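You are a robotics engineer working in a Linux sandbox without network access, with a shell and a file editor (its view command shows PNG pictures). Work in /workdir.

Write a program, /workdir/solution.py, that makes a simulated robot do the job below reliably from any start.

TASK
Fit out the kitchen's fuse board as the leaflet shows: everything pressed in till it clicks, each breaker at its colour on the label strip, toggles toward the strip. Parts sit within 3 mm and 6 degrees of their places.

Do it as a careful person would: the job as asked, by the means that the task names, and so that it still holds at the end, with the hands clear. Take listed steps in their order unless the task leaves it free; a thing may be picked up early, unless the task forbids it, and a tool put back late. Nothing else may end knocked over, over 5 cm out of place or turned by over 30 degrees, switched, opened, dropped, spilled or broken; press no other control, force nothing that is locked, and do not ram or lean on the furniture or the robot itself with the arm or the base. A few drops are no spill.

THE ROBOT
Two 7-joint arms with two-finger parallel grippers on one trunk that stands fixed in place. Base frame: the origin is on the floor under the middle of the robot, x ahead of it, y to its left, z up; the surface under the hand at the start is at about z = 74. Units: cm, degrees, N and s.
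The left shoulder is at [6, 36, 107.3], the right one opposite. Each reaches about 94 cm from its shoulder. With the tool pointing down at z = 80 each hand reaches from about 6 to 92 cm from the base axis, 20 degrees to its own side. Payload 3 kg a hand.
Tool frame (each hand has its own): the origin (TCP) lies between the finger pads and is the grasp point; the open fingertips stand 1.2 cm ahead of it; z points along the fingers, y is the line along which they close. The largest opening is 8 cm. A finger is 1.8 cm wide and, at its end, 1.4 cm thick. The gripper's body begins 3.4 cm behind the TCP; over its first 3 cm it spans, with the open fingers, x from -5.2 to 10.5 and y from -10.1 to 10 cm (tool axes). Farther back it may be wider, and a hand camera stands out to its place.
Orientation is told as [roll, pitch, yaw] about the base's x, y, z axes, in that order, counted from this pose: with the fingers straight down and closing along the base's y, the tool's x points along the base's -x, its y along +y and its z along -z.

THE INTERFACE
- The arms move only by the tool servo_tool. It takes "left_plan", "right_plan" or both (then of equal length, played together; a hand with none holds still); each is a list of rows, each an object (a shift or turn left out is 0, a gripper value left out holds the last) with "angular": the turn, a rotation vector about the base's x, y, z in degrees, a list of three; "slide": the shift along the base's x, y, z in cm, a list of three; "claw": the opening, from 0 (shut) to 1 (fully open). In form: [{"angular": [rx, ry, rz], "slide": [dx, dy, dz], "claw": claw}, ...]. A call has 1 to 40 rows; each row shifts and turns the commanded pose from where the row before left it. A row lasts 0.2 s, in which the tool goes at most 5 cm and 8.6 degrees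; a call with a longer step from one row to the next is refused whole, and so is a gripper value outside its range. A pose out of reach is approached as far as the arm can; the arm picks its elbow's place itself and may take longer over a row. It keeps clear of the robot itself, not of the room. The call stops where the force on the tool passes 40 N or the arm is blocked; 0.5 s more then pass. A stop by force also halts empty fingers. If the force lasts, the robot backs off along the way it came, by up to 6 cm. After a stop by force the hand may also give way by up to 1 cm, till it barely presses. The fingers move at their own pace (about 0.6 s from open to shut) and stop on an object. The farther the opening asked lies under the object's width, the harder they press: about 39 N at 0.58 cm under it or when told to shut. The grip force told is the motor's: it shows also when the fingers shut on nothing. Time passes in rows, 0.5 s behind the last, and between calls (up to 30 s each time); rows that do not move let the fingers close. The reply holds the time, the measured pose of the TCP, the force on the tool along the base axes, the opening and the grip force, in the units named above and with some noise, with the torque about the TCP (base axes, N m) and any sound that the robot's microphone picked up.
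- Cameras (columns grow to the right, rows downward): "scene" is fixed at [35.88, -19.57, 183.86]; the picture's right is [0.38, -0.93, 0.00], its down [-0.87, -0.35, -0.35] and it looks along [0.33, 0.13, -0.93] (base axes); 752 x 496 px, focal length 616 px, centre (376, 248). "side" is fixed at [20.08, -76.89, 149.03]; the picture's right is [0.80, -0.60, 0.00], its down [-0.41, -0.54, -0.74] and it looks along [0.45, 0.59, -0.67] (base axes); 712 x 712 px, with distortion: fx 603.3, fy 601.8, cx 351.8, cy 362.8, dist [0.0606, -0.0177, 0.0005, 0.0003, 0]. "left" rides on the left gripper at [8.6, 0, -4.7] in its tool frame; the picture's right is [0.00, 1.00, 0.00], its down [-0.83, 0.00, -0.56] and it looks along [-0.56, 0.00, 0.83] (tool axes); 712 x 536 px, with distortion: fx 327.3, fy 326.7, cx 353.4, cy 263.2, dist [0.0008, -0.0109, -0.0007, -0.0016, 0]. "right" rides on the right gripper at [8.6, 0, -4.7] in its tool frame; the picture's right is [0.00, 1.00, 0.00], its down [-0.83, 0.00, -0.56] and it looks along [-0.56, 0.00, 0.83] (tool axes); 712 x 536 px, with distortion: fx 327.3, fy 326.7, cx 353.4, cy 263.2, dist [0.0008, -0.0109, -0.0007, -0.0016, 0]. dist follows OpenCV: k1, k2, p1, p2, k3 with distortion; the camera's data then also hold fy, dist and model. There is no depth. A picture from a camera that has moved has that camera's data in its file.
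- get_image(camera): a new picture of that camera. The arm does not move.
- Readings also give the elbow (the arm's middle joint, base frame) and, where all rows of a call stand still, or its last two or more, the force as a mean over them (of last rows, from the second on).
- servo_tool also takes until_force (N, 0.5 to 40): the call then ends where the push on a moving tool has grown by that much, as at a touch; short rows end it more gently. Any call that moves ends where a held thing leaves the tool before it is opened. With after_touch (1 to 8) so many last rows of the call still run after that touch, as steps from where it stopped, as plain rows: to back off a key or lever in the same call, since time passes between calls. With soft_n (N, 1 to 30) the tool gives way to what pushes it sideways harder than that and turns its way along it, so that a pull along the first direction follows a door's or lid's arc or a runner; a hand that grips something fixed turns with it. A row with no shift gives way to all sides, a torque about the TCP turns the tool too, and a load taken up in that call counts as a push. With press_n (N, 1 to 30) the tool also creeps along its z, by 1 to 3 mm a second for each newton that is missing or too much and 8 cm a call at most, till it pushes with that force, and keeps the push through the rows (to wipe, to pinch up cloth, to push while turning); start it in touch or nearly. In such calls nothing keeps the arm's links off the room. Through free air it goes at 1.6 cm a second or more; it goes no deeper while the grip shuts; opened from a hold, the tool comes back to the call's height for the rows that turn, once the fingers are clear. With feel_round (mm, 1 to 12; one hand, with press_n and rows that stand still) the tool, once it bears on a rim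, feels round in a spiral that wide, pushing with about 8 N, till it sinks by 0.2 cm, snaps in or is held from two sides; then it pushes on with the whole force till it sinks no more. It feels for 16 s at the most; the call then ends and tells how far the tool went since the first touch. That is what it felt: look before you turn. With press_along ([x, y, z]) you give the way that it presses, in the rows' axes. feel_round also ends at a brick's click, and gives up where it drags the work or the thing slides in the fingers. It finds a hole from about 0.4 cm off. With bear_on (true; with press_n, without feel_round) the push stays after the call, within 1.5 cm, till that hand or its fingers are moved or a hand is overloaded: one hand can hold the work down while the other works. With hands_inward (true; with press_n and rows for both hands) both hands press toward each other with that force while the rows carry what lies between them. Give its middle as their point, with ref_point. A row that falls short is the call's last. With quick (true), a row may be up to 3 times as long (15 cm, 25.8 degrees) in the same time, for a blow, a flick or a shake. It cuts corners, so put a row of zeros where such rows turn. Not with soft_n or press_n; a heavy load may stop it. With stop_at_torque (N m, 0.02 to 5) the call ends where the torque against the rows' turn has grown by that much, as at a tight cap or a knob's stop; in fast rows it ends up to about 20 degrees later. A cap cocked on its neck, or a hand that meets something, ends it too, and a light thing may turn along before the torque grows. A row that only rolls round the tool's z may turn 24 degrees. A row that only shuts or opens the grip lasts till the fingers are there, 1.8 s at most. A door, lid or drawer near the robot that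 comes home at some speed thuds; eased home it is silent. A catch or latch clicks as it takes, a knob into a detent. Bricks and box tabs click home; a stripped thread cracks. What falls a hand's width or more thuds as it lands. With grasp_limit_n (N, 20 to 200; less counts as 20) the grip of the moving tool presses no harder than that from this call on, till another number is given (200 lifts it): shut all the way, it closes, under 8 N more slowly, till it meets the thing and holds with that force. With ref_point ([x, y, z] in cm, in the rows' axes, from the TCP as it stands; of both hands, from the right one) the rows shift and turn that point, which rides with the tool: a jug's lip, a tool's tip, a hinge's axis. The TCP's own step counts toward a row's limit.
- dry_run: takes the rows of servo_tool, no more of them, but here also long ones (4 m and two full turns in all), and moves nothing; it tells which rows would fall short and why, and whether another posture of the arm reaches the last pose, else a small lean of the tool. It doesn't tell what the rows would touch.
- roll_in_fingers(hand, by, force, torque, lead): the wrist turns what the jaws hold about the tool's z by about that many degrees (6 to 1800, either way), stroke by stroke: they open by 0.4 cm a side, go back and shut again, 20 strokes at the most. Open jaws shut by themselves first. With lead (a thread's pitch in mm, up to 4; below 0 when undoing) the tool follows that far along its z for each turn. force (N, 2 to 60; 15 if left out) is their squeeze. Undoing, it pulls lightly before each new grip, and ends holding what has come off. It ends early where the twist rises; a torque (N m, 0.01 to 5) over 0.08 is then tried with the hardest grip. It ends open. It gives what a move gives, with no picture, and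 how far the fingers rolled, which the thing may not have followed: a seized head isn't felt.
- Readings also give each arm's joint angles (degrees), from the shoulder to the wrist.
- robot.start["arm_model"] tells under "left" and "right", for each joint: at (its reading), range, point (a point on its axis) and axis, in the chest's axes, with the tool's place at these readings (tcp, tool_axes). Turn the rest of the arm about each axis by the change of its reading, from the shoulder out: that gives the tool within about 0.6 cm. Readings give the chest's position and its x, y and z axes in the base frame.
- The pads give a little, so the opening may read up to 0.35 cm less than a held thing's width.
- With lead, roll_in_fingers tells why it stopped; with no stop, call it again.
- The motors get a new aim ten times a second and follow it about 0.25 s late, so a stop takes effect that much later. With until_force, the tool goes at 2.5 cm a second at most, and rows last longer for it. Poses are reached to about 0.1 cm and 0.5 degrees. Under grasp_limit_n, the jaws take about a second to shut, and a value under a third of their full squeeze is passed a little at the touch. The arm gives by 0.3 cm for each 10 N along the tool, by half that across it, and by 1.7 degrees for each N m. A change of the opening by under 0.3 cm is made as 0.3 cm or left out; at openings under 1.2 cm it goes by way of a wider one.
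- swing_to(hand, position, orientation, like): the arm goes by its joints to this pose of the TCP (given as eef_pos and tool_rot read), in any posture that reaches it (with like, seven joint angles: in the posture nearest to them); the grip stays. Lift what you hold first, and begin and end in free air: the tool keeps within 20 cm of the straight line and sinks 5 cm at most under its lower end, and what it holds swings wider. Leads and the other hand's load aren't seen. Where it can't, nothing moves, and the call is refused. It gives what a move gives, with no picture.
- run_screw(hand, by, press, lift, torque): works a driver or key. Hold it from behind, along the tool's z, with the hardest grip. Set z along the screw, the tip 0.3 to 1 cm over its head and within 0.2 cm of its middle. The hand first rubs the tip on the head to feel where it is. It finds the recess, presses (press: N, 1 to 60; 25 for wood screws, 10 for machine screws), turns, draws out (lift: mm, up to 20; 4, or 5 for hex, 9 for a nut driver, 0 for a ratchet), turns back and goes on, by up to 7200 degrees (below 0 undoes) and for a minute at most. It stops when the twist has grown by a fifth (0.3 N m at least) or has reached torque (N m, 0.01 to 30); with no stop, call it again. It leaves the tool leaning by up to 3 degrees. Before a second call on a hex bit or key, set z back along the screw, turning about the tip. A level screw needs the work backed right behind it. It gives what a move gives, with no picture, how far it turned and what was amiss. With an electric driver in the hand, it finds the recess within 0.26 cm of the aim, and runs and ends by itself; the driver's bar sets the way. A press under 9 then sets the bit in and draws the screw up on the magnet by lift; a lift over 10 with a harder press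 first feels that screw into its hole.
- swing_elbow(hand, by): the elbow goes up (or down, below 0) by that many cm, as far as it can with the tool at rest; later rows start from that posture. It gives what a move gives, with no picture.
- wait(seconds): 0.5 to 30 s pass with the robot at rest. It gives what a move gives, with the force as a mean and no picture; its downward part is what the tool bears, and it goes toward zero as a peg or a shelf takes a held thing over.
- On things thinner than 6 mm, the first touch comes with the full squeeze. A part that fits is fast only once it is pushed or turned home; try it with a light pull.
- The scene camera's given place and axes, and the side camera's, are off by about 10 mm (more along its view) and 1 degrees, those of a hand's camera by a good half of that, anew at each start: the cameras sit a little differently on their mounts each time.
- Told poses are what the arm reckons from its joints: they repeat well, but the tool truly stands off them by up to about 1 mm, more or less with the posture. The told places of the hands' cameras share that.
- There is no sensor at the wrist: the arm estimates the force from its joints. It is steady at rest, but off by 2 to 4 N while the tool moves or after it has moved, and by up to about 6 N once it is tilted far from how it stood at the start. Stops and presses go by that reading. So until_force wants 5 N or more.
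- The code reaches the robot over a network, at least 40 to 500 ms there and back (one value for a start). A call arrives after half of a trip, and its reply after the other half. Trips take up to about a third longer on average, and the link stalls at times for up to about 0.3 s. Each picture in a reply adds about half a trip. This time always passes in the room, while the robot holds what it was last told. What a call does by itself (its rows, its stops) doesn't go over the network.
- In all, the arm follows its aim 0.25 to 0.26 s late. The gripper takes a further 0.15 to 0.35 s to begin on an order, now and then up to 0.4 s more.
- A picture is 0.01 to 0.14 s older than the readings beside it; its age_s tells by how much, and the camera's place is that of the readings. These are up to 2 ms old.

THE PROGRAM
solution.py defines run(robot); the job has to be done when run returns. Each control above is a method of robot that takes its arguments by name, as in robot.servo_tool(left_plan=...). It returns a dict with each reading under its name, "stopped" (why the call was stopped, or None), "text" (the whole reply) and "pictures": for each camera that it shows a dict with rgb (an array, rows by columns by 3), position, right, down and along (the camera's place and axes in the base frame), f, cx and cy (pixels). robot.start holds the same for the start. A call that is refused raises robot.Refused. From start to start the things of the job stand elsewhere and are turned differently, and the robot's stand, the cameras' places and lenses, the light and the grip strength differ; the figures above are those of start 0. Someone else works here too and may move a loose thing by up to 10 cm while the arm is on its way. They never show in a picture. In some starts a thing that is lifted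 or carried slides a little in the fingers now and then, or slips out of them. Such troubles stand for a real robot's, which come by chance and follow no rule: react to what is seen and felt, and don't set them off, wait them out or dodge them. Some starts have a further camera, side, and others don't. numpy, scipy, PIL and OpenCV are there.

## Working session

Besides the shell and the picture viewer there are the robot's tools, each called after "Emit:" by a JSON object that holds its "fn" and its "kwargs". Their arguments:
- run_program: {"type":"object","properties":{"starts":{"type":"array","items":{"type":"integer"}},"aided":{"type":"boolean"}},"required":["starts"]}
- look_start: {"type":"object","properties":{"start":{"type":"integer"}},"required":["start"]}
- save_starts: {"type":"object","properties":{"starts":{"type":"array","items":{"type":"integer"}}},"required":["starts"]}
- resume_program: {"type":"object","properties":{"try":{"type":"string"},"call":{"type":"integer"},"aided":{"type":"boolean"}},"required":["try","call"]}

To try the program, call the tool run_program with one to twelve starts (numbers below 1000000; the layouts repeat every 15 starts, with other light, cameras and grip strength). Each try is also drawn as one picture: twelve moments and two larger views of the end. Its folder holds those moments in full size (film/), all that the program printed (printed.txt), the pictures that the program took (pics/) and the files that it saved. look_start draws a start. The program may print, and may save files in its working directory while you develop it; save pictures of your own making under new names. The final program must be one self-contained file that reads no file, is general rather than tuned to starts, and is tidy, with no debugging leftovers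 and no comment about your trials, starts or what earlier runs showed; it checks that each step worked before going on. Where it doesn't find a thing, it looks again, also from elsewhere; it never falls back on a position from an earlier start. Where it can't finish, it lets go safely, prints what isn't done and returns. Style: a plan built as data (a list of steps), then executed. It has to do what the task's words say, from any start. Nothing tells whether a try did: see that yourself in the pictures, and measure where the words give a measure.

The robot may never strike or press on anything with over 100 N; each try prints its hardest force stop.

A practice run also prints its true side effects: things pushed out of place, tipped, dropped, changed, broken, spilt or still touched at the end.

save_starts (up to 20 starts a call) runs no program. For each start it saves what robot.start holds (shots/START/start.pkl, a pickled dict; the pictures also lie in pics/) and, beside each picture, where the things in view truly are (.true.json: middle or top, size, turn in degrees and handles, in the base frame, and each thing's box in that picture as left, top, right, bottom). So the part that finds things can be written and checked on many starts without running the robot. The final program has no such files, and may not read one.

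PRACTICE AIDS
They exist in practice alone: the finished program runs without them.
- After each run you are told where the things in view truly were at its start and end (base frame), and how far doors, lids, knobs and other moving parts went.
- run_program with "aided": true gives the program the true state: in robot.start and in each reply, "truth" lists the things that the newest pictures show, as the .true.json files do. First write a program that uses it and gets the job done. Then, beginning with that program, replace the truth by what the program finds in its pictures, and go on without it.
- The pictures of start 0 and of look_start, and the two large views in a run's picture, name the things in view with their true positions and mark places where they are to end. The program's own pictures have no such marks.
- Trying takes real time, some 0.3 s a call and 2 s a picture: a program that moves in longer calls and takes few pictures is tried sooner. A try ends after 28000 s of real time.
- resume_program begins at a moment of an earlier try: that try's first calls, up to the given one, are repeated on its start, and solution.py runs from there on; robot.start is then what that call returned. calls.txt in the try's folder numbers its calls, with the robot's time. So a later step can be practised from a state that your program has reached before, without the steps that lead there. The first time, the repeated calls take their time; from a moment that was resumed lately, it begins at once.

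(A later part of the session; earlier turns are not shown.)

Emit:
{"fn": "run_program", "kwargs": {"starts": [1245,1246,1247,1248,1249,1250,1251,1252,1253,1254], "aided": true}}

```text
start 1245: the program ran to its end; ended at 3521 s after 1249 calls; force stops 1, the hardest at 40 N; side effects: none; picture: runs/044_start1245/film.png
truly, at the start (base frame, cm): cable grommet middle [75.0, 25.3, 74.8], turned -89.0 degrees; cable grommet middle [63.1, -57.7, 74.8], turned -113.0 degrees; cable grommet middle [86.3, -57.7, 74.8], turned -99.0 degrees; green earth bar middle [94.5, -38.2, 75.2], turned -99.0 degrees; blue neutral bar middle [88.1, 11.6, 75.2], turned -63.0 degrees; blue neutral bar middle [82.4, 25.5, 75.2], turned -110.0 degrees; red main switch middle [78.1, 4.5, 77.6], turned -78.0 degrees; black trip switch middle [64.2, 5.4, 77.6], turned -118.0 degrees; purple breaker middle [59.8, -45.3, 77.6], turned -81.0 degrees; blue breaker middle [62.7, 19.9, 77.6], turned -96.0 degrees; orange breaker middle [73.2, -48.0, 77.6], turned -65.0 degrees; green breaker middle [77.2, 19.3, 77.6], turned -92.0 degrees; white blank middle [63.9, 28.7, 77.3], turned -53.0 degrees; black trip switch middle [74.5, -39.4, 77.6], turned -75.0 degrees; purple breaker middle [63.1, 12.5, 77.6], turned -73.0 degrees; purple breaker middle [62.1, -52.4, 77.6], turned -78.0 degrees
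truly, at the end (base frame, cm): cable grommet middle [83.2, -27.0, 75.7], turned -95.0 degrees; cable grommet middle [83.2, -7.0, 75.7], turned 99.0 degrees; cable grommet middle [83.2, -17.0, 75.7], turned -107.0 degrees; green earth bar middle [78.6, -7.0, 76.8], turned -90.0 degrees; blue neutral bar middle [78.6, -27.0, 76.8], turned -90.0 degrees; blue neutral bar middle [78.6, -17.0, 76.8], turned -90.0 degrees; red main switch middle [71.5, -4.4, 79.4], turned -90.0 degrees; black trip switch middle [71.5, -20.6, 79.4], turned -90.0 degrees; purple breaker middle [71.5, -10.7, 79.4], turned -90.0 degrees; blue breaker middle [71.5, -12.5, 79.4], turned -90.0 degrees; orange breaker middle [71.5, -14.3, 79.4], turned -90.0 degrees; green breaker middle [77.2, 19.3, 77.6], turned -92.0 degrees; white blank middle [63.9, 28.7, 77.3], turned -53.0 degrees; black trip switch middle [71.5, -8.0, 79.4], turned -90.0 degrees; purple breaker middle [77.1, -21.6, 79.0], turned 4.0 degrees; purple breaker middle [71.5, -23.3, 79.4], turned -90.0 degrees
left rib: staged drop; looking again.
label 4 of the strip: staged drop; looking again.
label 5 of the strip: staged drop; looking again.
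label 6 of the strip: staged drop; looking again.
label 10 of the strip: staged drop; looking again.
label 10 of the strip: no purple module was found; looking again.
label 10 of the strip: no purple module was found; looking again.
label 10 of the strip: no purple module was found; looking again.
Stopped: no purple module was found. Not fitted: purple module at label 10 of the strip; orange module at label 11 of the strip; green module at label 12 of the strip; white module at label 13 of the strip.
real 4758 s, 1249 calls, 659 MB

start 1246: the program ran to its end; ended at 3864 s after 1390 calls; force stops 0; side effects: none; picture: runs/044_start1246/film.png
truly, at the start (base frame, cm): cable grommet middle [81.8, 25.2, 74.8], turned -105.0 degrees; cable grommet middle [72.0, -64.5, 74.8], turned -126.0 degrees; cable grommet middle [89.7, -56.6, 74.8], turned -74.0 degrees; green earth bar middle [88.7, -43.0, 75.2], turned -73.0 degrees; blue neutral bar middle [79.3, 8.6, 75.2], turned -98.0 degrees; blue neutral bar middle [84.1, 18.2, 75.2], turned -62.0 degrees; red main switch middle [71.5, 2.3, 77.6], turned -90.0 degrees; black trip switch middle [64.0, 8.3, 77.6], turned -85.0 degrees; purple breaker middle [63.9, -44.8, 77.6], turned -85.0 degrees; blue breaker middle [63.9, 18.3, 77.6], turned -67.0 degrees; orange breaker middle [74.6, -47.4, 77.6], turned -85.0 degrees; green breaker middle [74.4, 18.1, 77.6], turned -116.0 degrees; white blank middle [70.2, 31.9, 77.3], turned -80.0 degrees; black trip switch middle [76.9, -41.7, 77.6], turned -107.0 degrees; purple breaker middle [63.0, 13.0, 77.6], turned -90.0 degrees; purple breaker middle [64.6, -53.3, 77.6], turned -88.0 degrees
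truly, at the end (base frame, cm): cable grommet middle [83.2, -27.0, 75.7], turned -121.0 degrees; cable grommet middle [83.2, -7.0, 75.7], turned -129.0 degrees; cable grommet middle [83.2, -17.0, 75.7], turned -62.0 degrees; green earth bar middle [78.6, -7.0, 76.8], turned -90.0 degrees; blue neutral bar middle [78.6, -27.0, 76.8], turned 90.0 degrees; blue neutral bar middle [78.6, -17.0, 76.8], turned -90.0 degrees; red main switch middle [71.5, -4.4, 79.4], turned -90.0 degrees; black trip switch middle [71.5, -8.0, 79.4], turned -90.0 degrees; purple breaker middle [71.5, -25.1, 79.4], turned -90.0 degrees; blue breaker middle [71.5, -12.5, 79.4], turned -90.0 degrees; orange breaker middle [71.5, -14.3, 79.4], turned -90.0 degrees; green breaker middle [71.5, -28.7, 79.4], turned -90.0 degrees; white blank middle [71.5, -17.9, 79.1], turned -90.0 degrees; black trip switch middle [71.5, -20.6, 79.4], turned -90.0 degrees; purple breaker middle [71.5, -23.3, 79.4], turned -89.0 degrees; purple breaker middle [71.5, -10.7, 79.4], turned -90.0 degrees
right rib: staged drop; looking again.
right rib: the part left the fingers; looking again.
label 1 of the strip: the part left the fingers; looking again.
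label 2 of the strip: staged drop; looking again.
label 3 of the strip: staged drop; looking again.
label 7 of the strip: staged drop; looking again.
label 8 of the strip: staged drop; looking again.
label 10 of the strip: the fingers did not close on the purple module as they should; looking again.
label 11 of the strip: staged drop; looking again.
All parts clicked home.
real 5528 s, 1390 calls, 516 MB

start 1247: the program ran to its end; ended at 3302 s after 1168 calls; force stops 1, the hardest at 40 N; side effects: none; picture: runs/044_start1247/film.png
truly, at the start (base frame, cm): cable grommet middle [80.3, 27.6, 74.8], turned -96.0 degrees; cable grommet middle [60.3, -57.8, 74.8], turned -119.0 degrees; cable grommet middle [84.0, -40.5, 74.8], turned -52.0 degrees; green earth bar middle [90.7, -39.8, 75.2], turned -114.0 degrees; blue neutral bar middle [81.6, 14.1, 75.2], turned -94.0 degrees; blue neutral bar middle [93.7, 22.2, 75.2], turned -54.0 degrees; red main switch middle [73.6, 4.6, 77.6], turned -87.0 degrees; black trip switch middle [60.8, 6.5, 77.6], turned -77.0 degrees; purple breaker middle [64.4, -49.3, 77.6], turned -91.0 degrees; blue breaker middle [60.3, 18.2, 77.6], turned -91.0 degrees; orange breaker middle [71.1, -45.3, 77.6], turned -95.0 degrees; green breaker middle [79.0, 21.4, 77.6], turned -92.0 degrees; white blank middle [63.8, 25.4, 77.3], turned -92.0 degrees; black trip switch middle [73.4, -38.2, 77.6], turned -86.0 degrees; purple breaker middle [62.6, 12.2, 77.6], turned -81.0 degrees; purple breaker middle [60.2, -52.8, 77.6], turned -90.0 degrees
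truly, at the end (base frame, cm): cable grommet middle [83.2, -27.0, 75.7], turned 128.0 degrees; cable grommet middle [83.2, -7.0, 75.7], turned 174.0 degrees; cable grommet middle [83.2, -17.0, 75.7], turned 4.0 degrees; green earth bar middle [78.6, -7.0, 76.8], turned 90.0 degrees; blue neutral bar middle [78.6, -27.0, 76.8], turned -90.0 degrees; blue neutral bar middle [78.6, -17.0, 76.8], turned -90.0 degrees; red main switch middle [71.5, -4.4, 79.4], turned -90.0 degrees; black trip switch middle [71.5, -8.0, 79.4], turned -90.0 degrees; purple breaker middle [71.5, -10.7, 79.4], turned -90.0 degrees; blue breaker middle [71.5, -12.5, 79.4], turned -90.0 degrees; orange breaker middle [71.5, -14.3, 79.4], turned -90.0 degrees; green breaker middle [79.0, 21.4, 77.6], turned -92.0 degrees; white blank middle [63.8, 25.4, 77.3], turned -92.0 degrees; black trip switch middle [71.5, -20.6, 79.4], turned -90.0 degrees; purple breaker middle [91.3, -8.2, 74.9], turned 75.0 degrees; purple breaker middle [71.5, -23.3, 79.4], turned -90.0 degrees
right hole: the fingers did not close on the grommet as they should; looking again.
left rib: staged drop; looking again.
label 5 of the strip: the part left the fingers; looking again.
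label 7 of the strip: staged drop; looking again.
label 8 of the strip: the part left the fingers; looking again.
label 10 of the strip: staged drop; looking again.
label 10 of the strip: no grip on the purple module was found; looking again.
label 10 of the strip: no grip on the purple module was found; looking again.
label 10 of the strip: no grip on the purple module was found; looking again.
Stopped: no grip on the purple module was found. Not fitted: purple module at label 10 of the strip; orange module at label 11 of the strip; green module at label 12 of the strip; white module at label 13 of the strip.
real 4473 s, 1168 calls, 629 MB

start 1248: the program ran to its end; ended at 3394 s after 1339 calls; force stops 0; side effects: none; picture: runs/044_start1248/film.png
truly, at the start (base frame, cm): cable grommet middle [78.5, 26.9, 74.8], turned -72.0 degrees; cable grommet middle [71.6, -59.1, 74.8], turned -77.0 degrees; cable grommet middle [79.9, -57.1, 74.8], turned -101.0 degrees; green earth bar middle [85.1, -40.6, 75.2], turned -78.0 degrees; blue neutral bar middle [88.9, 12.3, 75.2], turned -97.0 degrees; blue neutral bar middle [87.3, 22.0, 75.2], turned -71.0 degrees; red main switch middle [78.7, 3.6, 77.6], turned -101.0 degrees; black trip switch middle [61.3, 5.8, 77.6], turned -75.0 degrees; purple breaker middle [62.5, -45.7, 77.6], turned -86.0 degrees; blue breaker middle [63.0, 20.9, 77.6], turned -83.0 degrees; orange breaker middle [74.6, -35.4, 77.6], turned -89.0 degrees; green breaker middle [78.4, 18.9, 77.6], turned -70.0 degrees; white blank middle [65.9, 27.6, 77.3], turned -120.0 degrees; black trip switch middle [75.1, -41.9, 77.6], turned -102.0 degrees; purple breaker middle [61.5, 15.9, 77.6], turned -88.0 degrees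; purple breaker middle [59.9, -52.7, 77.6], turned -108.0 degrees
truly, at the end (base frame, cm): cable grommet middle [83.2, -27.0, 75.7], turned -99.0 degrees; cable grommet middle [83.2, -7.0, 75.7], turned 63.0 degrees; cable grommet middle [83.2, -17.0, 75.7], turned 179.0 degrees; green earth bar middle [78.6, -7.0, 76.8], turned -90.0 degrees; blue neutral bar middle [78.6, -27.0, 76.8], turned -90.0 degrees; blue neutral bar middle [78.6, -17.0, 76.8], turned -90.0 degrees; red main switch middle [71.5, -4.4, 79.4], turned -90.0 degrees; black trip switch middle [71.5, -20.6, 79.4], turned -90.0 degrees; purple breaker middle [71.5, -10.7, 79.4], turned -90.0 degrees; blue breaker middle [71.5, -12.5, 79.4], turned -90.0 degrees; orange breaker middle [71.5, -14.3, 79.4], turned -90.0 degrees; green breaker middle [71.5, -28.7, 79.4], turned -90.0 degrees; white blank middle [71.5, -30.5, 79.1], turned -90.0 degrees; black trip switch middle [71.5, -8.0, 79.4], turned -90.0 degrees; purple breaker middle [71.5, -23.3, 79.4], turned -90.0 degrees; purple breaker middle [71.5, -25.1, 79.4], turned -90.0 degrees
left rib: staged drop; looking again.
middle rib: the part left the fingers; looking again.
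label 2 of the strip: staged drop; looking again.
label 2 of the strip: the part left the fingers; looking again.
label 3 of the strip: staged drop; looking again.
label 4 of the strip: staged drop; looking again.
label 9 of the strip: staged drop; looking again.
label 12 of the strip: staged drop; looking again.
label 13 of the strip: the part left the fingers; looking again.
All parts clicked home.
real 4850 s, 1339 calls, 511 MB

start 1249: the program ran to its end; ended at 3970 s after 1532 calls; force stops 3, the hardest at 55 N; side effects: none; picture: runs/044_start1249/film.png
truly, at the start (base frame, cm): cable grommet middle [77.5, 28.3, 74.8], turned -97.0 degrees; cable grommet middle [72.8, -62.0, 74.8], turned -92.0 degrees; cable grommet middle [91.8, -56.7, 74.8], turned -118.0 degrees; green earth bar middle [88.4, -40.0, 75.2], turned -72.0 degrees; blue neutral bar middle [82.3, 8.8, 75.2], turned -76.0 degrees; blue neutral bar middle [85.1, 22.7, 75.2], turned -65.0 degrees; red main switch middle [74.3, 7.4, 77.6], turned -85.0 degrees; black trip switch middle [63.9, 6.5, 77.6], turned -114.0 degrees; purple breaker middle [59.4, -46.2, 77.6], turned -77.0 degrees; blue breaker middle [60.6, 17.9, 77.6], turned -86.0 degrees; orange breaker middle [76.0, -48.0, 77.6], turned -112.0 degrees; green breaker middle [71.1, 20.9, 77.6], turned -87.0 degrees; white blank middle [59.7, 27.2, 77.3], turned -76.0 degrees; black trip switch middle [75.6, -37.8, 77.6], turned -82.0 degrees; purple breaker middle [63.2, 13.1, 77.6], turned -94.0 degrees; purple breaker middle [59.0, -53.5, 77.6], turned -95.0 degrees
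truly, at the end (base frame, cm): cable grommet middle [83.2, -17.0, 75.7], turned -86.0 degrees; cable grommet middle [83.2, -7.0, 75.7], turned -126.0 degrees; cable grommet middle [83.2, -27.0, 75.7], turned 81.0 degrees; green earth bar middle [78.6, -7.0, 76.8], turned -90.0 degrees; blue neutral bar middle [78.6, -27.0, 76.8], turned 90.0 degrees; blue neutral bar middle [78.6, -17.0, 76.8], turned -90.0 degrees; red main switch middle [71.5, -4.4, 79.4], turned -90.0 degrees; black trip switch middle [71.5, -20.6, 79.4], turned -90.0 degrees; purple breaker middle [71.5, -25.1, 79.4], turned -90.0 degrees; blue breaker middle [71.5, -12.5, 79.4], turned -90.0 degrees; orange breaker middle [71.5, -14.3, 79.4], turned -90.0 degrees; green breaker middle [71.5, -28.7, 79.4], turned -90.0 degrees; white blank middle [71.5, -30.5, 79.1], turned -90.0 degrees; black trip switch middle [71.5, -8.0, 79.4], turned -90.0 degrees; purple breaker middle [71.5, -23.3, 79.4], turned -90.0 degrees; purple breaker middle [71.5, -10.7, 79.4], turned -90.0 degrees
right rib: staged drop; looking again.
label 2 of the strip: staged drop; looking again.
label 6 of the strip: the part left the fingers; looking again.
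label 6 of the strip: the part left the fingers; looking again.
label 7 of the strip: staged drop; looking again.
label 7 of the strip: the part left the fingers; looking again.
label 9 of the strip: staged drop; looking again.
label 9 of the strip: the hand met something on its way; looking again.
label 10 of the strip: staged drop; looking again.
label 11 of the strip: staged drop; looking again.
label 11 of the strip: the part left the fingers; looking again.
All parts clicked home.
real 5162 s, 1532 calls, 642 MB

start 1250: the program did not end by itself; ended at 591 s after 286 calls; force stops 4, the hardest at 44 N; side effects: none; picture: runs/044_start1250/film.png
truly, at the start (base frame, cm): cable grommet middle [74.5, 25.5, 74.8], turned -90.0 degrees; cable grommet middle [65.1, -58.3, 74.8], turned -86.0 degrees; cable grommet middle [93.1, -47.9, 74.8], turned -96.0 degrees; green earth bar middle [89.1, -33.1, 75.2], turned -77.0 degrees; blue neutral bar middle [91.0, 11.3, 75.2], turned -70.0 degrees; blue neutral bar middle [83.9, 21.3, 75.2], turned -69.0 degrees; red main switch middle [77.3, 4.8, 77.6], turned -83.0 degrees; black trip switch middle [63.1, 4.2, 77.6], turned -65.0 degrees; purple breaker middle [61.6, -47.6, 77.6], turned -80.0 degrees; blue breaker middle [61.1, 17.0, 77.6], turned -86.0 degrees; orange breaker middle [74.0, -44.7, 77.6], turned -94.0 degrees; green breaker middle [72.1, 21.4, 77.6], turned -89.0 degrees; white blank middle [73.6, 31.2, 77.3], turned -117.0 degrees; black trip switch middle [73.2, -39.0, 77.6], turned -110.0 degrees; purple breaker middle [64.7, 12.0, 77.6], turned -107.0 degrees; purple breaker middle [62.8, -52.8, 77.6], turned -74.0 degrees
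truly, at the end (base frame, cm): cable grommet middle [83.2, -17.0, 75.7], turned -125.0 degrees; cable grommet middle [83.2, -7.0, 75.7], turned -147.0 degrees; cable grommet middle [83.1, -27.1, 76.3], turned 55.0 degrees; green earth bar middle [89.1, -33.1, 75.2], turned -77.0 degrees; blue neutral bar middle [91.0, 11.3, 75.2], turned -70.0 degrees; blue neutral bar middle [83.9, 21.3, 75.2], turned -69.0 degrees; red main switch middle [77.3, 4.8, 77.6], turned -83.0 degrees; black trip switch middle [63.1, 4.2, 77.6], turned -65.0 degrees; purple breaker middle [61.6, -47.6, 77.6], turned -80.0 degrees; blue breaker middle [61.1, 17.0, 77.6], turned -86.0 degrees; orange breaker middle [74.0, -44.7, 77.6], turned -94.0 degrees; green breaker middle [72.1, 21.3, 77.6], turned -89.0 degrees; white blank middle [73.6, 31.2, 77.3], turned -117.0 degrees; black trip switch middle [73.2, -39.0, 77.6], turned -110.0 degrees; purple breaker middle [64.7, 12.0, 77.6], turned -107.0 degrees; purple breaker middle [62.8, -52.8, 77.6], turned -74.0 degrees
right hole: the grommet did not click; looking again.
right hole: the grommet did not click; looking again.

start 1251: the program ran to its end; ended at 4839 s after 1664 calls; force stops 0; side effects: none; picture: runs/044_start1251/film.png
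truly, at the start (base frame, cm): cable grommet middle [86.2, 26.2, 74.8], turned -91.0 degrees; cable grommet middle [60.0, -62.7, 74.8], turned -118.0 degrees; cable grommet middle [92.5, -46.9, 74.8], turned -94.0 degrees; green earth bar middle [87.2, -42.2, 75.2], turned -99.0 degrees; blue neutral bar middle [78.0, 11.8, 75.2], turned -114.0 degrees; blue neutral bar middle [91.0, 17.8, 75.2], turned -100.0 degrees; red main switch middle [78.6, 2.6, 77.6], turned -98.0 degrees; black trip switch middle [60.2, 6.2, 77.6], turned -92.0 degrees; purple breaker middle [64.2, -46.4, 77.6], turned -94.0 degrees; blue breaker middle [59.3, 20.1, 77.6], turned -89.0 degrees; orange breaker middle [74.4, -47.1, 77.6], turned -106.0 degrees; green breaker middle [77.1, 18.9, 77.6], turned -82.0 degrees; white blank middle [64.8, 26.2, 77.3], turned -98.0 degrees; black trip switch middle [78.7, -40.3, 77.6], turned -70.0 degrees; purple breaker middle [59.1, 15.4, 77.6], turned -97.0 degrees; purple breaker middle [64.1, -55.3, 77.6], turned -90.0 degrees
truly, at the end (base frame, cm): cable grommet middle [83.2, -17.0, 75.7], turned 173.0 degrees; cable grommet middle [83.2, -7.0, 75.7], turned 111.0 degrees; cable grommet middle [83.2, -27.0, 75.7], turned 122.0 degrees; green earth bar middle [78.6, -7.0, 76.8], turned -90.0 degrees; blue neutral bar middle [78.6, -17.0, 76.8], turned -91.0 degrees; blue neutral bar middle [78.6, -27.0, 76.8], turned -91.0 degrees; red main switch middle [71.5, -4.4, 79.4], turned -90.0 degrees; black trip switch middle [71.5, -8.0, 79.4], turned -90.0 degrees; purple breaker middle [71.5, -10.7, 79.4], turned -90.0 degrees; blue breaker middle [71.5, -12.5, 79.4], turned -90.0 degrees; orange breaker middle [71.5, -14.3, 79.4],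 turned -90.0 degrees; green breaker middle [71.5, -28.7, 79.4], turned -90.0 degrees; white blank middle [71.5, -17.9, 79.1], turned -90.0 degrees; black trip switch middle [71.5, -20.6, 79.4], turned -90.0 degrees; purple breaker middle [71.5, -25.1, 79.4], turned -90.0 degrees; purple breaker middle [71.5, -23.3, 79.4], turned -90.0 degrees
middle hole: the hand met something on its way down to the grommet; looking again.
right rib: staged drop; looking again.
label 4 of the strip: staged drop; looking again.
label 6 of the strip: staged drop; looking again.
label 7 of the strip: staged drop; looking again.
label 7 of the strip: the hand met something on its way down to the white module; looking again.
label 7 of the strip: the hand met something on its way down to the white module; looking again.
label 7 of the strip: the hand met something on its way down to the white module; looking again.
label 7 of the strip: the hand met something on its way down to the white module; looking again.
label 7 of the strip: the hand met something on its way down to the white module; looking again.
label 7 of the strip: the white module is not held as it was taken; looking again.
label 9 of the strip: staged drop; looking again.
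label 9 of the strip: the purple module is not held as it was taken; looking again.
label 12 of the strip: staged drop; looking again.
All parts clicked home.
real 6228 s, 1664 calls, 646 MB

start 1252: the program did not end by itself; ended at 1725 s after 611 calls; force stops 1, the hardest at 46 N; side effects: none; picture: runs/044_start1252/film.png
truly, at the start (base frame, cm): cable grommet middle [82.2, 29.5, 74.8], turned -94.0 degrees; cable grommet middle [65.3, -63.9, 74.8], turned -126.0 degrees; cable grommet middle [89.3, -56.7, 74.8], turned -85.0 degrees; green earth bar middle [86.0, -47.2, 75.2], turned -69.0 degrees; blue neutral bar middle [87.0, 8.9, 75.2], turned -60.0 degrees; blue neutral bar middle [86.7, 24.2, 75.2], turned -95.0 degrees; red main switch middle [75.7, 6.5, 77.6], turned -70.0 degrees; black trip switch middle [59.8, 6.2, 77.6], turned -102.0 degrees; purple breaker middle [59.1, -48.1, 77.6], turned -96.0 degrees; blue breaker middle [64.6, 19.5, 77.6], turned -66.0 degrees; orange breaker middle [71.3, -46.7, 77.6], turned -81.0 degrees; green breaker middle [79.1, 20.7, 77.6], turned -94.0 degrees; white blank middle [62.6, 26.9, 77.3], turned -83.0 degrees; black trip switch middle [76.8, -41.4, 77.6], turned -88.0 degrees; purple breaker middle [59.2, 11.6, 77.6], turned -94.0 degrees; purple breaker middle [64.2, -53.8, 77.6], turned -93.0 degrees
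truly, at the end (base frame, cm): cable grommet middle [83.2, -27.0, 75.7], turned -110.0 degrees; cable grommet middle [83.2, -7.0, 75.7], turned -171.0 degrees; cable grommet middle [83.2, -17.0, 75.7], turned -58.0 degrees; green earth bar middle [78.6, -7.0, 76.8], turned -90.0 degrees; blue neutral bar middle [78.6, -27.0, 76.8], turned -90.0 degrees; blue neutral bar middle [78.6, -17.0, 76.8], turned -90.0 degrees; red main switch middle [71.5, -4.4, 79.4], turned -90.0 degrees; black trip switch middle [71.5, -8.0, 79.4], turned -90.0 degrees; purple breaker middle [59.1, -48.1, 77.6], turned -96.0 degrees; blue breaker middle [89.4, -21.7, 74.9], turned -14.0 degrees; orange breaker middle [71.3, -46.7, 77.6], turned -81.0 degrees; green breaker middle [79.1, 20.7, 77.6], turned -94.0 degrees; white blank middle [62.6, 26.9, 77.3], turned -83.0 degrees; black trip switch middle [76.8, -41.4, 77.6], turned -88.0 degrees; purple breaker middle [71.5, -10.7, 79.4], turned -90.0 degrees; purple breaker middle [64.2, -53.8, 77.6], turned -93.0 degrees
middle rib: staged drop; looking again.
label 1 of the strip: staged drop; looking again.
label 4 of the strip: staged drop; looking again.
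label 4 of the strip: the blue module is not where it was left; looking again.

start 1253: the program ran to its end; ended at 2992 s after 1203 calls; force stops 0; side effects: none; picture: runs/044_start1253/film.png
truly, at the start (base frame, cm): cable grommet middle [72.7, 29.7, 74.8], turned -82.0 degrees; cable grommet middle [60.3, -59.3, 74.8], turned -51.0 degrees; cable grommet middle [93.6, -43.2, 74.8], turned -85.0 degrees; green earth bar middle [86.3, -46.9, 75.2], turned -73.0 degrees; blue neutral bar middle [82.0, 6.7, 75.2], turned -77.0 degrees; blue neutral bar middle [83.4, 23.6, 75.2], turned -115.0 degrees; red main switch middle [74.8, 3.1, 77.6], turned -86.0 degrees; black trip switch middle [60.2, 1.7, 77.6], turned -101.0 degrees; purple breaker middle [62.6, -49.7, 77.6], turned -89.0 degrees; blue breaker middle [63.8, 19.8, 77.6], turned -94.0 degrees; orange breaker middle [76.5, -48.5, 77.6], turned -72.0 degrees; green breaker middle [69.8, 8.3, 77.6], turned -98.0 degrees; white blank middle [65.4, 26.6, 77.3], turned -70.0 degrees; black trip switch middle [73.6, -41.4, 77.6], turned -101.0 degrees; purple breaker middle [61.7, 15.7, 77.6], turned -98.0 degrees; purple breaker middle [72.0, -60.0, 77.6], turned -62.0 degrees
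truly, at the end (base frame, cm): cable grommet middle [83.2, -17.0, 75.7], turned -58.0 degrees; cable grommet middle [83.2, -7.0, 75.7], turned -115.0 degrees; cable grommet middle [83.2, -27.0, 75.7], turned 135.0 degrees; green earth bar middle [78.6, -7.0, 76.8], turned -90.0 degrees; blue neutral bar middle [78.6, -27.0, 76.8], turned -90.0 degrees; blue neutral bar middle [78.6, -17.0, 76.8], turned -90.0 degrees; red main switch middle [71.5, -4.4, 79.4], turned -90.0 degrees; black trip switch middle [71.5, -20.6, 79.4], turned -90.0 degrees; purple breaker middle [71.5, -10.7, 79.4], turned -90.0 degrees; blue breaker middle [71.5, -12.5, 79.4], turned -90.0 degrees; orange breaker middle [71.5, -14.3, 79.4], turned -90.0 degrees; green breaker middle [71.5, -28.7, 79.4], turned -90.0 degrees; white blank middle [71.5, -30.5, 79.1], turned 90.0 degrees; black trip switch middle [71.5, -8.0, 79.4], turned -90.0 degrees; purple breaker middle [71.5, -23.3, 79.4], turned -90.0 degrees; purple breaker middle [71.5, -25.1, 79.4], turned -90.0 degrees
middle rib: the fingers did not close on the blue bar as they should; looking again.
right rib: staged drop; looking again.
label 3 of the strip: staged drop; looking again.
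label 5 of the strip: staged drop; looking again.
label 10 of the strip: staged drop; looking again.
label 10 of the strip: the purple module is not held as it was taken; looking again.
label 12 of the strip: staged drop; looking again.
label 13 of the strip: staged drop; looking again.
All parts clicked home.
real 4220 s, 1203 calls, 640 MB

start 1254: the program ran to its end; ended at 2343 s after 855 calls; force stops 0; side effects: none; picture: runs/044_start1254/film.png
truly, at the start (base frame, cm): cable grommet middle [70.4, 12.0, 74.8], turned -87.0 degrees; cable grommet middle [68.3, -59.8, 74.8], turned -73.0 degrees; cable grommet middle [81.5, -55.5, 74.8], turned -62.0 degrees; green earth bar middle [93.1, -43.8, 75.2], turned -93.0 degrees; blue neutral bar middle [85.9, 5.6, 75.2], turned -64.0 degrees; blue neutral bar middle [92.5, 20.5, 75.2], turned -74.0 degrees; red main switch middle [72.6, 4.4, 77.6], turned -112.0 degrees; black trip switch middle [61.7, 2.1, 77.6], turned -90.0 degrees; purple breaker middle [61.0, -46.0, 77.6], turned -91.0 degrees; blue breaker middle [62.9, 19.3, 77.6], turned -117.0 degrees; orange breaker middle [61.4, -35.3, 77.6], turned -117.0 degrees; green breaker middle [73.2, 17.8, 77.6], turned -74.0 degrees; white blank middle [62.8, 29.0, 77.3], turned -63.0 degrees; black trip switch middle [78.0, -42.0, 77.6], turned -101.0 degrees; purple breaker middle [59.0, 11.9, 77.6], turned -85.0 degrees; purple breaker middle [62.3, -54.1, 77.6], turned -71.0 degrees
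truly, at the end (base frame, cm): cable grommet middle [83.2, -27.0, 75.7], turned 164.0 degrees; cable grommet middle [83.2, -7.0, 75.7], turned -154.0 degrees; cable grommet middle [83.2, -17.0, 75.7], turned -3.0 degrees; green earth bar middle [78.6, -7.0, 76.8], turned -90.0 degrees; blue neutral bar middle [78.6, -17.0, 76.8], turned -90.0 degrees; blue neutral bar middle [78.6, -27.0, 76.8], turned -90.0 degrees; red main switch middle [71.5, -4.4, 79.4], turned -90.0 degrees; black trip switch middle [61.7, 2.1, 77.6], turned -90.0 degrees; purple breaker middle [71.5, -10.7, 79.4], turned -90.0 degrees; blue breaker middle [99.3, 15.4, 74.9], turned 155.0 degrees; orange breaker middle [61.4, -35.3, 77.6], turned -117.0 degrees; green breaker middle [69.9, 27.0, 77.6], turned -30.0 degrees; white blank middle [62.8, 29.0, 77.3], turned -63.0 degrees; black trip switch middle [71.5, -8.0, 79.4], turned -90.0 degrees; purple breaker middle [77.5, 30.0, 77.6], turned -60.0 degrees; purple breaker middle [62.3, -54.1, 77.6], turned -71.0 degrees
middle rib: staged drop; looking again.
middle rib: the part left the fingers; looking again.
right rib: the hand met something on its way down to the blue bar; looking again.
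label 1 of the strip: staged drop; looking again.
label 4 of the strip: the part left the fingers; looking again.
label 4 of the strip: no grip on the blue module was found; looking again.
label 4 of the strip: no grip on the blue module was found; looking again.
label 4 of the strip: no grip on the blue module was found; looking again.
Stopped: no grip on the blue module was found. Not fitted: blue module at label 4 of the strip; orange module at label 5 of the strip; green module at label 6 of the strip; white module at label 7 of the strip; black module at label 8 of the strip; purple module at label 9 of the strip; purple module at label 10 of the strip; orange module at label 11 of the strip; green module at label 12 of the strip; white module at label 13 of the strip.
real 3512 s, 855 calls, 604 MB
```

```bash
cd /workdir; ls runs | tail -12; for s in 1250 1252; do echo == $s; cat runs/044_start$s/printed.txt | tail -5; tail -5 runs/044_start$s/log.txt | cut -c1-250; tail -3 runs/044_start$s/calls.txt | cut -c1-200; ls -la --time-style=full-iso runs/044_start$s/ | head -12; done
```

```text
043_start1243
043_start1244
044_start1245
044_start1246
044_start1247
044_start1248
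044_start1249
044_start1250
044_start1251
044_start1252
044_start1253
044_start1254
== 1250
right hole: the grommet did not click; looking again.
right hole: the grommet did not click; looking again.
    c282 elbow right [14.8, 63.1, -15.5, 54.0, 15.6, 64.3, -5.8] None
    c284 r n15  [83.43, -29.48, 84.65] [0.0, 0.1, -83.6] F [2.1, 2.0, -2.0] op 7.95 0.1 t 589.9 ['stops so far: 4, the hardest at 44 N']
    c285 elbow right [19.3, 61.9, -25.3, 59.2, 24.9, 63.8, 78.6] None
  INSPECT grommet [ 83.18 -27.15  76.33] q0.89 4 -> [ 83.14 -27.12  76.46] up[-0.02  0.08 -1.  ] q0.91 [('cable grommet', [83.1, -27.1, 76.3], 180)]
parts t77 missing [] greb(89.1,-33.1,13 q0.78) blub(91.0,11.3,20 q0.90) blub(83.9,21.3,21 q0.58) redu(77.3,4.8,7 q0.89) puru(64.7,12.0,-17 q0.82) bluu(61.1,17.0,4 q0.73) orau(78.9,14.5,9 q0.86) greu(72.1,21.3,1 q0.92) puru(62.8,-52.8,16 q0.72) puru(6
284 589.9 s servo_tool
285 590.9 s swing_elbow
286 591.0 s get_image
total 1752
drwxr-xr-x   4 agent agent    4096 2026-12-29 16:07:49.866392015 +0000 .
drwxr-xr-x 172 agent agent    4096 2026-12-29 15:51:30.438436000 +0000 ..
-rw-r--r--   1 agent agent    6361 1970-01-01 00:00:00.000000000 +0000 calls.txt
drwxr-xr-x   2 agent agent    4096 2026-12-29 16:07:47.870392104 +0000 film
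-rw-r--r--   1 agent agent 1611088 1970-01-01 00:00:00.000000000 +0000 film.png
-rw-r--r--   1 agent agent   29984 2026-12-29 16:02:40.538405906 +0000 log.txt
drwxr-xr-x   2 agent agent    4096 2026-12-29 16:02:23.017178252 +0000 pics
-rw-r--r--   1 agent agent     108 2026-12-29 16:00:26.390411931 +0000 printed.txt
-rw-r--r--   1 agent agent  111717 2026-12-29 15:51:18.384073219 +0000 solution.py
== 1252
middle rib: staged drop; looking again.
label 1 of the strip: staged drop; looking again.
label 4 of the strip: staged drop; looking again.
label 4 of the strip: the blue module is not where it was left; looking again.
    c607 r n15  [83.47, -22.59, 83.89] [-0.2, -0.4, 9.5] F [-1.1, -1.8, -2.1] op 7.99 0.0 t 1713.3 ['stops so far: 1, the hardest at 46 N']
    c609 r n15  [83.85, -24.66, 83.91] [0.0, 0.1, -80.1] F [-1.3, -2.4, -1.6] op 7.99 0.0 t 1718.5 ['stops so far: 1, the hardest at 46 N']
    c610 elbow right [16.9, 63.9, -16.3, 53.6, 16.2, 64.3, 82.4] None
  INSPECT blue module [ 89.41 -21.58  74.85] q0.72 4 -> [ 89.4  -21.58  74.87] up[ 0. -1.  0.] q0.86 [('blue breaker', [89.4, -21.7, 74.9], 90)]
parts t191 missing [] puru(64.2,-53.7,-3 q0.84) orau(76.2,14.3,-3 q0.86) greu(79.0,20.7,-4 q0.89) puru(59.1,-48.1,-6 q0.69) orau(71.3,-46.6,9 q0.73) greu(66.9,-36.6,14 q0.85) blau(76.8,-41.3,2 q0.82) whiu(62.5,26.9,7 q0.90) whiu(74.8,-55.4,-5 q0.93) 
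609 1718.5 s servo_tool
610 1724.0 s swing_elbow
611 1724.6 s get_image
total 1768
drwxr-xr-x   4 agent agent    4096 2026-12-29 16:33:49.770321961 +0000 .
drwxr-xr-x 172 agent agent    4096 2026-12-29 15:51:30.438436000 +0000 ..
-rw-r--r--   1 agent agent   13961 1970-01-01 00:00:00.000000000 +0000 calls.txt
drwxr-xr-x   2 agent agent    4096 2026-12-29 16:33:43.610322238 +0000 film
-rw-r--r--   1 agent agent 1582802 1970-01-01 00:00:00.000000000 +0000 film.png
-rw-r--r--   1 agent agent   57581 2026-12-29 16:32:51.502324578 +0000 log.txt
drwxr-xr-x   2 agent agent   12288 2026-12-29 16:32:13.710326275 +0000 pics
-rw-r--r--   1 agent agent     219 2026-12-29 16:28:32.850336194 +0000 printed.txt
-rw-r--r--   1 agent agent  111717 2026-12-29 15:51:30.445545048 +0000 solution.py
```

```bash
cd /workdir; grep -n "MOVE" runs/044_start1250/log.txt | cut -c1-220; awk '/MOVE.*right hole/{f=1} f' runs/044_start1250/log.txt | grep -v "elbow" | cut -c1-215 | head -90
```

```text
30:MOVE c43 for grommet left hole: right grommet [ 65.15 -58.28  74.82] w3.0/4.6 tilt20 head75 st56.6 -> SEAT tilt20 head15 st68.6 cost 2.6 t20.6
59:MOVE c68 for grommet middle hole: left grommet [74.49 25.5  74.82] w3.0/4.6 tilt0 head-101 st61.4 -> park[71.51 -8.  ] up0 tilt0 head-90 st70.6 cost 9.9 t9.0
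77:MOVE c86 for grommet middle hole: right grommet [71.51 -8.   77.12] w3.0/4.6 tilt10 head45 st60.0 -> SEAT tilt10 head0 st68.3 cost 1.0 t7.2
103:MOVE c109 for grommet right hole: right grommet [ 93.09 -47.87  74.82] w3.0/4.6 tilt35 head178 st71.1 -> park[ 71.52 -26.  ] up0 tilt35 head75 st64.5 cost 14.3 t4.4
121:MOVE c127 for grommet right hole: right grommet [ 71.52 -26.    77.12] w3.0/4.6 tilt5 head45 st56.8 -> SEAT tilt5 head0 st68.0 cost 1.0 t1.2
193:MOVE c209 for grommet right hole: right grommet [ 81.34 -27.01  75.73] w3.0/4.6 tilt4 head-1 st66.6 -> SEAT tilt5 head0 st68.0 cost 1.0 t2.9
MOVE c109 for grommet right hole: right grommet [ 93.09 -47.87  74.82] w3.0/4.6 tilt35 head178 st71.1 -> park[ 71.52 -26.  ] up0 tilt35 head75 st64.5 cost 14.3 t4.4
    c110 r n3  [82.7, -17.13, 79.55] [-0.3, -8.1, 0.3] F [0.9, 2.7, -0.5] op 4.62 0.2 t 235.7 
    c111 r n29  [92.61, -47.8, 85.68] [0.1, 35.2, 177.5] F [0.5, 2.0, -2.0] op 4.62 0.0 t 242.2 
  place [ 0.02 -0.07  0.  ]/[-0. -0. -0.] share 1.00 True
    c114 r n2  [92.57, -47.98, 85.77] [0.1, 35.2, 177.6] F [0.8, 3.1, -2.1] op 4.62 0.0 t 244.8 
    c115 r n21 until=6  [92.6, -47.95, 75.77] [-0.1, 34.6, 177.5] F [1.2, 3.4, -2.1] op 4.62 0.0 t 249.6 
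    c116 r n2 until=8  [92.68, -47.87, 75.74] [0.1, 35.3, 177.6] F [0.5, 2.0, -1.9] op 4.62 0.2 t 250.6 
    c117 r n3  [92.68, -47.87, 75.74] [0.1, 35.3, 177.6] F [0.6, 2.0, -1.8] op 2.85 42.2 t 252.2 
    c118 r n3  [92.68, -47.87, 75.74] [0.1, 35.3, 177.6] F [0.6, 2.0, -1.9] op 2.88 18.5 t 253.4 
    c119 r n19  [71.57, -25.39, 81.23] [0.0, 35.0, 75.4] F [0.5, -0.6, 0.2] op 2.88 18.4 t 259.0 
  hold [-0.    0.04  0.07]/[-0.7  0.2 -0. ] share 0.94 of 2
    c122 r n2  [71.62, -25.53, 81.23] [-0.1, 34.3, 74.9] F [0.7, -0.5, -1.4] op 2.88 18.2 t 261.7 
    c123 r n7 until=6  [71.63, -25.5, 78.64] [-0.1, 34.3, 74.9] F [-1.3, 1.3, -0.6] op 2.88 18.4 t 263.7 
    c124 r n7 until=6  [71.71, -25.54, 77.99] [0.0, 34.3, 74.9] F [-1.2, 0.3, -1.0] op 2.88 18.0 t 265.3 ['stopped in row 5 (right hand): the force on the tool changed by as much as was asked; the ']
    c125 r n3  [71.71, -25.54, 77.99] [0.0, 34.3, 74.9] F [-1.3, 0.2, -1.0] op 4.59 0.0 t 266.7 
    c126 r n2  [71.66, -25.55, 82.52] [-0.1, 34.3, 74.9] F [0.3, 2.1, 0.4] op 4.59 0.0 t 267.7 
MOVE c127 for grommet right hole: right grommet [ 71.52 -26.    77.12] w3.0/4.6 tilt5 head45 st56.8 -> SEAT tilt5 head0 st68.0 cost 1.0 t1.2
    c128 r n3  [71.65, -25.55, 82.5] [0.0, 34.3, 74.9] F [0.2, 2.1, 0.3] op 4.59 0.1 t 269.4 
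    c129 r n9  [71.56, -26.0, 84.23] [0.0, -5.1, 45.2] F [1.7, -0.1, -1.6] op 4.59 0.0 t 271.9 
  place [ 0.05  0.03 -0.  ]/[-0.   0.  -0.1] share 0.97 True
    c131 r n2  [71.55, -25.98, 84.24] [0.0, -5.1, 44.7] F [1.9, -0.1, -1.3] op 4.59 0.1 t 273.0 
    c132 r n13 until=6  [71.53, -25.94, 78.4] [0.0, -5.1, 44.7] F [1.4, 1.4, -0.3] op 4.59 0.0 t 276.2 
    c133 r n2 until=8  [71.54, -25.95, 78.53] [0.2, -4.6, 45.2] F [0.3, 1.4, -0.6] op 4.59 0.0 t 277.2 
    c134 r n3  [71.54, -25.95, 78.52] [0.2, -4.6, 45.2] F [0.3, 1.4, -0.7] op 2.82 41.8 t 278.8 
    c135 r n3  [71.54, -25.95, 78.52] [0.2, -4.6, 45.2] F [0.3, 1.3, -0.7] op 2.85 18.9 t 279.9 
    c136 r n11  [83.2, -27.0, 81.99] [-0.2, -5.1, 0.2] F [0.9, -0.2, -1.6] op 2.85 19.2 t 283.3 
  hold [ 0.16 -0.03 -0.12]/[-0.1 -1.7 -0. ] share 0.81 of 2
  seat [-0.    0.    0.05] [ 0.02 -0.01 -0.01] share 0.95
    c138 r n2  [83.09, -27.05, 82.01] [0.3, -3.2, -0.3] F [0.9, 1.4, -1.1] op 2.85 18.5 t 284.5 
    c139 r n8 until=6  [83.12, -26.95, 78.63] [-0.2, -3.5, 0.2] F [1.2, 1.5, -1.5] op 2.85 18.9 t 286.7 
  hold [ 0.06  0.02 -0.02]/[ 0.  -0.4 -0. ] share 0.88 of 2
  seat [-0.01 -0.    0.05] [ 0.05 -0.   -0.01] share 0.92
    c141 r n2 until=12  [83.08, -26.96, 78.68] [0.5, -3.2, -0.3] F [1.2, 1.4, -1.5] op 2.85 19.0 t 287.9 
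    c142 r n2 until=12  [83.13, -27.05, 78.65] [0.3, -2.7, 0.2] F [1.4, 2.5, -0.3] op 2.85 19.4 t 288.9 
    c143 r n2 until=12  [83.08, -26.93, 78.67] [-0.1, -3.0, 0.2] F [0.5, 2.1, -0.4] op 2.85 19.4 t 290.0 
    c144 r n8 until=6  [83.11, -26.99, 77.64] [-0.2, -2.9, -0.3] F [1.9, 1.6, -0.4] op 2.85 19.5 t 292.1 ['stopped in row 8 (right hand): the force on the tool changed by as much as was asked; the ']
    c145 r n3 press=8 feel_=3  [83.07, -27.0, 77.53] [0.2, -3.8, 0.3] F [0.3, 0.6, 0.4] op 2.85 18.8 t 298.4 ['the right tool went since the first touch: [-0.13, -0.05, -0.02]', 'stopped in row 3 (right hand): it sa
  FEEL grommet touch [ 0.02 -0.01  0.55]/[-0.3  0.  -0.3] end [ 0.02 -0.    0.45]/[ 0.1 -0.9  0.3]
    c146 r n3  [83.07, -27.0, 77.53] [0.2, -3.8, 0.3] F [0.5, 0.4, -0.4] op 2.82 41.0 t 299.9 
    c147 r n10 press=30  [83.29, -27.01, 77.45] [0.4, -4.3, 0.4] F [-1.5, -0.5, 29.4] op 2.85 41.7 t 302.5 
    c148 r n5  [83.38, -27.01, 77.36] [0.4, -4.4, 0.5] F [-2.8, 1.7, 1.1] op 2.85 41.5 t 304.1 ['stops so far: 1, the hardest at 41 N', 'stopped in row 5 (right hand): the force on the tool passed its limit at 41 N 
  PRESS grommet touch [ 0.02 -0.    0.45]/[ 0.1 -0.9  0.3] end [ 0.35 -0.    0.28]/[ 0.3 -1.5  0.5] click False
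    c149 r n3  [83.37, -27.01, 77.36] [0.4, -4.6, 0.4] F [0.7, 1.5, -1.4] op 4.56 0.1 t 306.1 ['stops so far: 1, the hardest at 41 N']
    c150 r n2  [83.41, -27.03, 81.77] [0.4, -4.6, 0.4] F [1.8, -2.4, -0.7] op 4.56 0.0 t 307.1 ['stops so far: 1, the hardest at 41 N']
    c151 r n3  [83.4, -27.04, 81.73] [0.4, -4.5, 0.4] F [1.7, -2.4, -1.0] op 0.0 32.2 t 308.9 ['stops so far: 1, the hardest at 41 N']
    c152 r n2 until=12  [84.0, -26.97, 79.21] [0.4, -4.5, 0.4] F [0.6, 1.4, -1.0] op 0.0 32.6 t 310.7 ['stops so far: 1, the hardest at 41 N']
    c153 r n9 until=6  [84.0, -26.95, 77.43] [0.4, -4.5, 0.4] F [2.4, -0.1, -2.4] op 0.0 32.9 t 313.1 ['stops so far: 1, the hardest at 41 N']
    c154 r n3  [84.0, -26.95, 77.44] [0.4, -4.5, 0.4] F [2.3, 0.0, -2.4] op 0.0 32.7 t 314.3 ['stops so far: 1, the hardest at 41 N']
    c155 r n10 press=30  [84.0, -26.93, 76.79] [0.1, -4.1, 0.1] F [0.5, -0.3, 30.0] op 0.0 32.4 t 316.9 ['stops so far: 1, the hardest at 41 N']
    c156 r n5  [84.14, -27.05, 76.82] [0.0, -4.0, 0.1] F [0.5, 2.0, -0.5] op 0.0 0.6 t 318.1 ['stops so far: 2, the hardest at 42 N', 'stopped in row 4 (right hand): the force on the tool passed its limit at 42 N (t
  PRESS grommet touch [0.98 0.06 0.35]/[ 0.3 -1.6  0.4] end [ 1.1  -0.06 -0.26]/[-0.1 -1.1  0.1] click False
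    c157 r n2  [84.1, -26.96, 81.22] [0.1, -4.1, 0.1] F [1.4, 0.8, -3.3] op 0.0 0.0 t 319.3 ['stops so far: 2, the hardest at 42 N']
  !press_home: the grommet did not click
    c158 r n3  [84.1, -26.95, 81.22] [0.1, -4.1, 0.1] F [1.4, 0.9, -3.1] op 4.56 0.0 t 321.4 ['stops so far: 2, the hardest at 42 N']
    c159 r n3  [84.07, -26.94, 87.92] [0.1, -4.1, 0.1] F [2.0, 0.7, -1.9] op 4.56 0.0 t 322.6 ['stops so far: 2, the hardest at 42 N']
    c160 r n3  [84.08, -26.94, 87.96] [0.1, -4.1, 0.1] F [1.9, 0.5, -2.2] op 7.95 0.1 t 324.2 ['stops so far: 2, the hardest at 42 N']
    c161 r n19  [74.97, -57.13, 102.34] [-0.1, -0.1, 90.1] F [2.6, -0.5, -1.7] op 7.95 0.0 t 328.6 ['stops so far: 2, the hardest at 42 N']
    c163 r n15  [67.98, -49.93, 102.34] [0.0, 0.1, -0.1] F [2.6, 2.0, -1.5] op 7.95 0.0 t 332.4 ['stops so far: 2, the hardest at 42 N']
    c165 r n15  [74.97, -42.95, 102.26] [0.1, 0.2, -90.2] F [3.4, 0.0, -0.8] op 7.95 0.0 t 336.1 ['stops so far: 2, the hardest at 42 N']
    c168 r n10  [73.63, -17.11, 96.27] [0.0, -0.3, -70.2] F [0.3, 1.5, -2.7] op 7.95 0.1 t 339.7 ['stops so far: 2, the hardest at 42 N']
    c171 r n13  [70.85, -16.96, 96.35] [0.2, -0.1, 0.2] F [4.0, 2.0, -1.4] op 7.95 0.1 t 343.9 ['stops so far: 2, the hardest at 42 N']
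    c173 r n15  [75.04, -21.16, 96.29] [-0.1, -0.1, 90.2] F [2.9, 0.5, -2.1] op 7.95 0.0 t 347.6 ['stops so far: 2, the hardest at 42 N']
    c175 r n14  [71.34, -16.32, 93.67] [-0.2, 20.3, 169.8] F [3.3, 0.3, -3.4] op 7.95 0.1 t 351.3 ['stops so far: 2, the hardest at 42 N']
    c178 l n3  [39.97, 63.0, 103.31] [0.1, -0.2, -0.1] F [-0.7, 0.4, -0.7] op 7.98 0.0 t 353.9 ['stops so far: 2, the hardest at 42 N']
    c179 r n27  [40.1, -63.17, 103.23] [0.3, -0.1, 0.1] F [2.1, 2.2, -0.7] op 7.95 0.0 t 359.9 ['stops so far: 2, the hardest at 42 N']
    c180 l n18  [75.05, 22.96, 102.32] [0.0, 0.1, -90.1] F [-0.7, -0.9, 1.0] op 7.98 0.1 t 364.1 ['stops so far: 2, the hardest at 42 N']
    c183 l n15  [68.01, 15.98, 102.37] [-0.1, -0.1, 0.1] F [-0.7, 0.4, 0.0] op 7.98 0.0 t 368.7 ['stops so far: 2, the hardest at 42 N']
    c185 l n15  [74.98, 8.94, 102.2] [0.2, -0.1, 89.8] F [-2.2, 0.4, 0.3] op 7.98 0.1 t 372.5 ['stops so far: 2, the hardest at 42 N']
    c187 l n9  [67.56, -12.1, 96.32] [0.2, 0.1, 70.0] F [0.1, -2.0, -0.3] op 7.98 0.0 t 375.0 ['stops so far: 2, the hardest at 42 N']
    c189 l n13  [66.55, -13.42, 96.35] [-0.3, 0.0, 0.2] F [-0.7, -1.5, -1.1] op 7.98 0.1 t 378.3 ['stops so far: 2, the hardest at 42 N']
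    c191 l n15  [69.78, -9.12, 96.37] [0.2, -0.1, -90.2] F [-1.0, -1.2, 1.6] op 7.98 0.1 t 382.1 ['stops so far: 2, the hardest at 42 N']
    c194 l n14  [70.05, -16.59, 93.55] [-0.4, 20.2, -170.2] F [-1.7, 0.0, -0.8] op 7.98 0.1 t 386.7 ['stops so far: 2, the hardest at 42 N']
    c197 l n27  [40.08, 62.92, 103.19] [0.0, -0.1, 0.1] F [1.2, -1.3, 0.1] op 7.98 0.0 t 410.6 ['stops so far: 2, the hardest at 42 N']
    c198 r n29  [79.21, -27.15, 84.11] [-0.4, 0.1, -173.1] F [1.1, 2.3, 0.7] op 7.95 0.0 t 417.0 ['stops so far: 2, the hardest at 42 N']
    c201 r n15  [81.14, -24.67, 83.94] [0.3, -0.1, 97.0] F [1.1, 1.6, -1.5] op 7.95 0.0 t 421.8 ['stops so far: 2, the hardest at 42 N']
    c203 r n15  [83.62, -26.8, 84.0] [0.0, 0.1, 6.7] F [1.6, 0.6, -1.6] op 7.95 0.1 t 425.6 ['stops so far: 2, the hardest at 42 N']
    c206 r n15  [81.71, -29.3, 84.03] [0.1, 0.1, -83.4] F [0.6, 0.7, -1.1] op 7.95 0.1 t 430.2 ['stops so far: 2, the hardest at 42 N']
  INSPECT grommet [ 81.35 -26.99  75.67] q1.13 4 -> [ 81.34 -27.01  75.73] up[-0.01 -0.03  1.  ] q1.15 [('cable grommet', [81.3, -27.0, 76.3], 180)]
parts t63 missing [] greb(89.1,-33.1,13 q0.76) blub(91.0,11.3,20 q0.90) blub(83.9,21.3,21 q0.58) redu(77.3,4.8,7 q0.90) puru(64.7,12.0,-17 q0.78) bluu(61.1,17.0,3 q0.75) orau(78.9,14.5,9 q0.83) greu(72.1,21.3,1 q0.8
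MOVE c209 for grommet right hole: right grommet [ 81.34 -27.01  75.73] w3.0/4.6 tilt4 head-1 st66.6 -> SEAT tilt5 head0 st68.0 cost 1.0 t2.9
    c210 r n3  [81.72, -29.3, 84.0] [-0.1, 0.0, -83.3] F [0.5, 1.2, -2.8] op 4.56 0.0 t 437.8 ['stops so far: 2, the hardest at 42 N']
    c211 r n14  [81.36, -27.05, 84.26] [-1.2, -3.9, -0.5] F [2.0, 1.8, -2.4] op 4.56 0.1 t 441.2 ['stops so far: 2, the hardest at 42 N']
  place [-0.01  0.01 -0.  ]/[-0. -0.  0.] share 0.81 True
    c213 r n2  [81.31, -26.94, 84.24] [-1.2, -3.9, -1.1] F [2.0, 2.5, -1.4] op 4.56 0.0 t 442.3 ['stops so far: 2, the hardest at 42 N']
    c214 r n16 until=6  [81.31, -26.93, 77.04] [-1.5, -4.1, -0.8] F [0.9, 2.1, -1.5] op 4.56 0.1 t 446.1 ['stops so far: 2, the hardest at 42 N']
    c215 r n2 until=8  [81.31, -26.93, 77.05] [-1.5, -4.1, -0.8] F [0.9, 2.1, -1.5] op 4.56 0.1 t 447.1 ['stops so far: 2, the hardest at 42 N']
    c216 r n3  [81.32, -27.0, 77.03] [-1.2, -3.8, -0.8] F [1.2, 2.3, -0.4] op 2.85 41.4 t 448.9 ['stops so far: 2, the hardest at 42 N']
    c217 r n3  [81.41, -26.94, 77.04] [-1.2, -3.8, -0.8] F [0.9, 2.5, -0.4] op 2.88 18.1 t 450.1 ['stops so far: 2, the hardest at 42 N']
    c218 r n5  [83.18, -27.0, 82.11] [-0.4, -5.0, 0.2] F [2.3, 0.6, -1.8] op 2.88 18.2 t 451.9 ['stops so far: 2, the hardest at 42 N']
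  hold [ 0.06 -0.01  0.01]/[ 0.2 -0.4 -0. ] share 0.63 of 55
```

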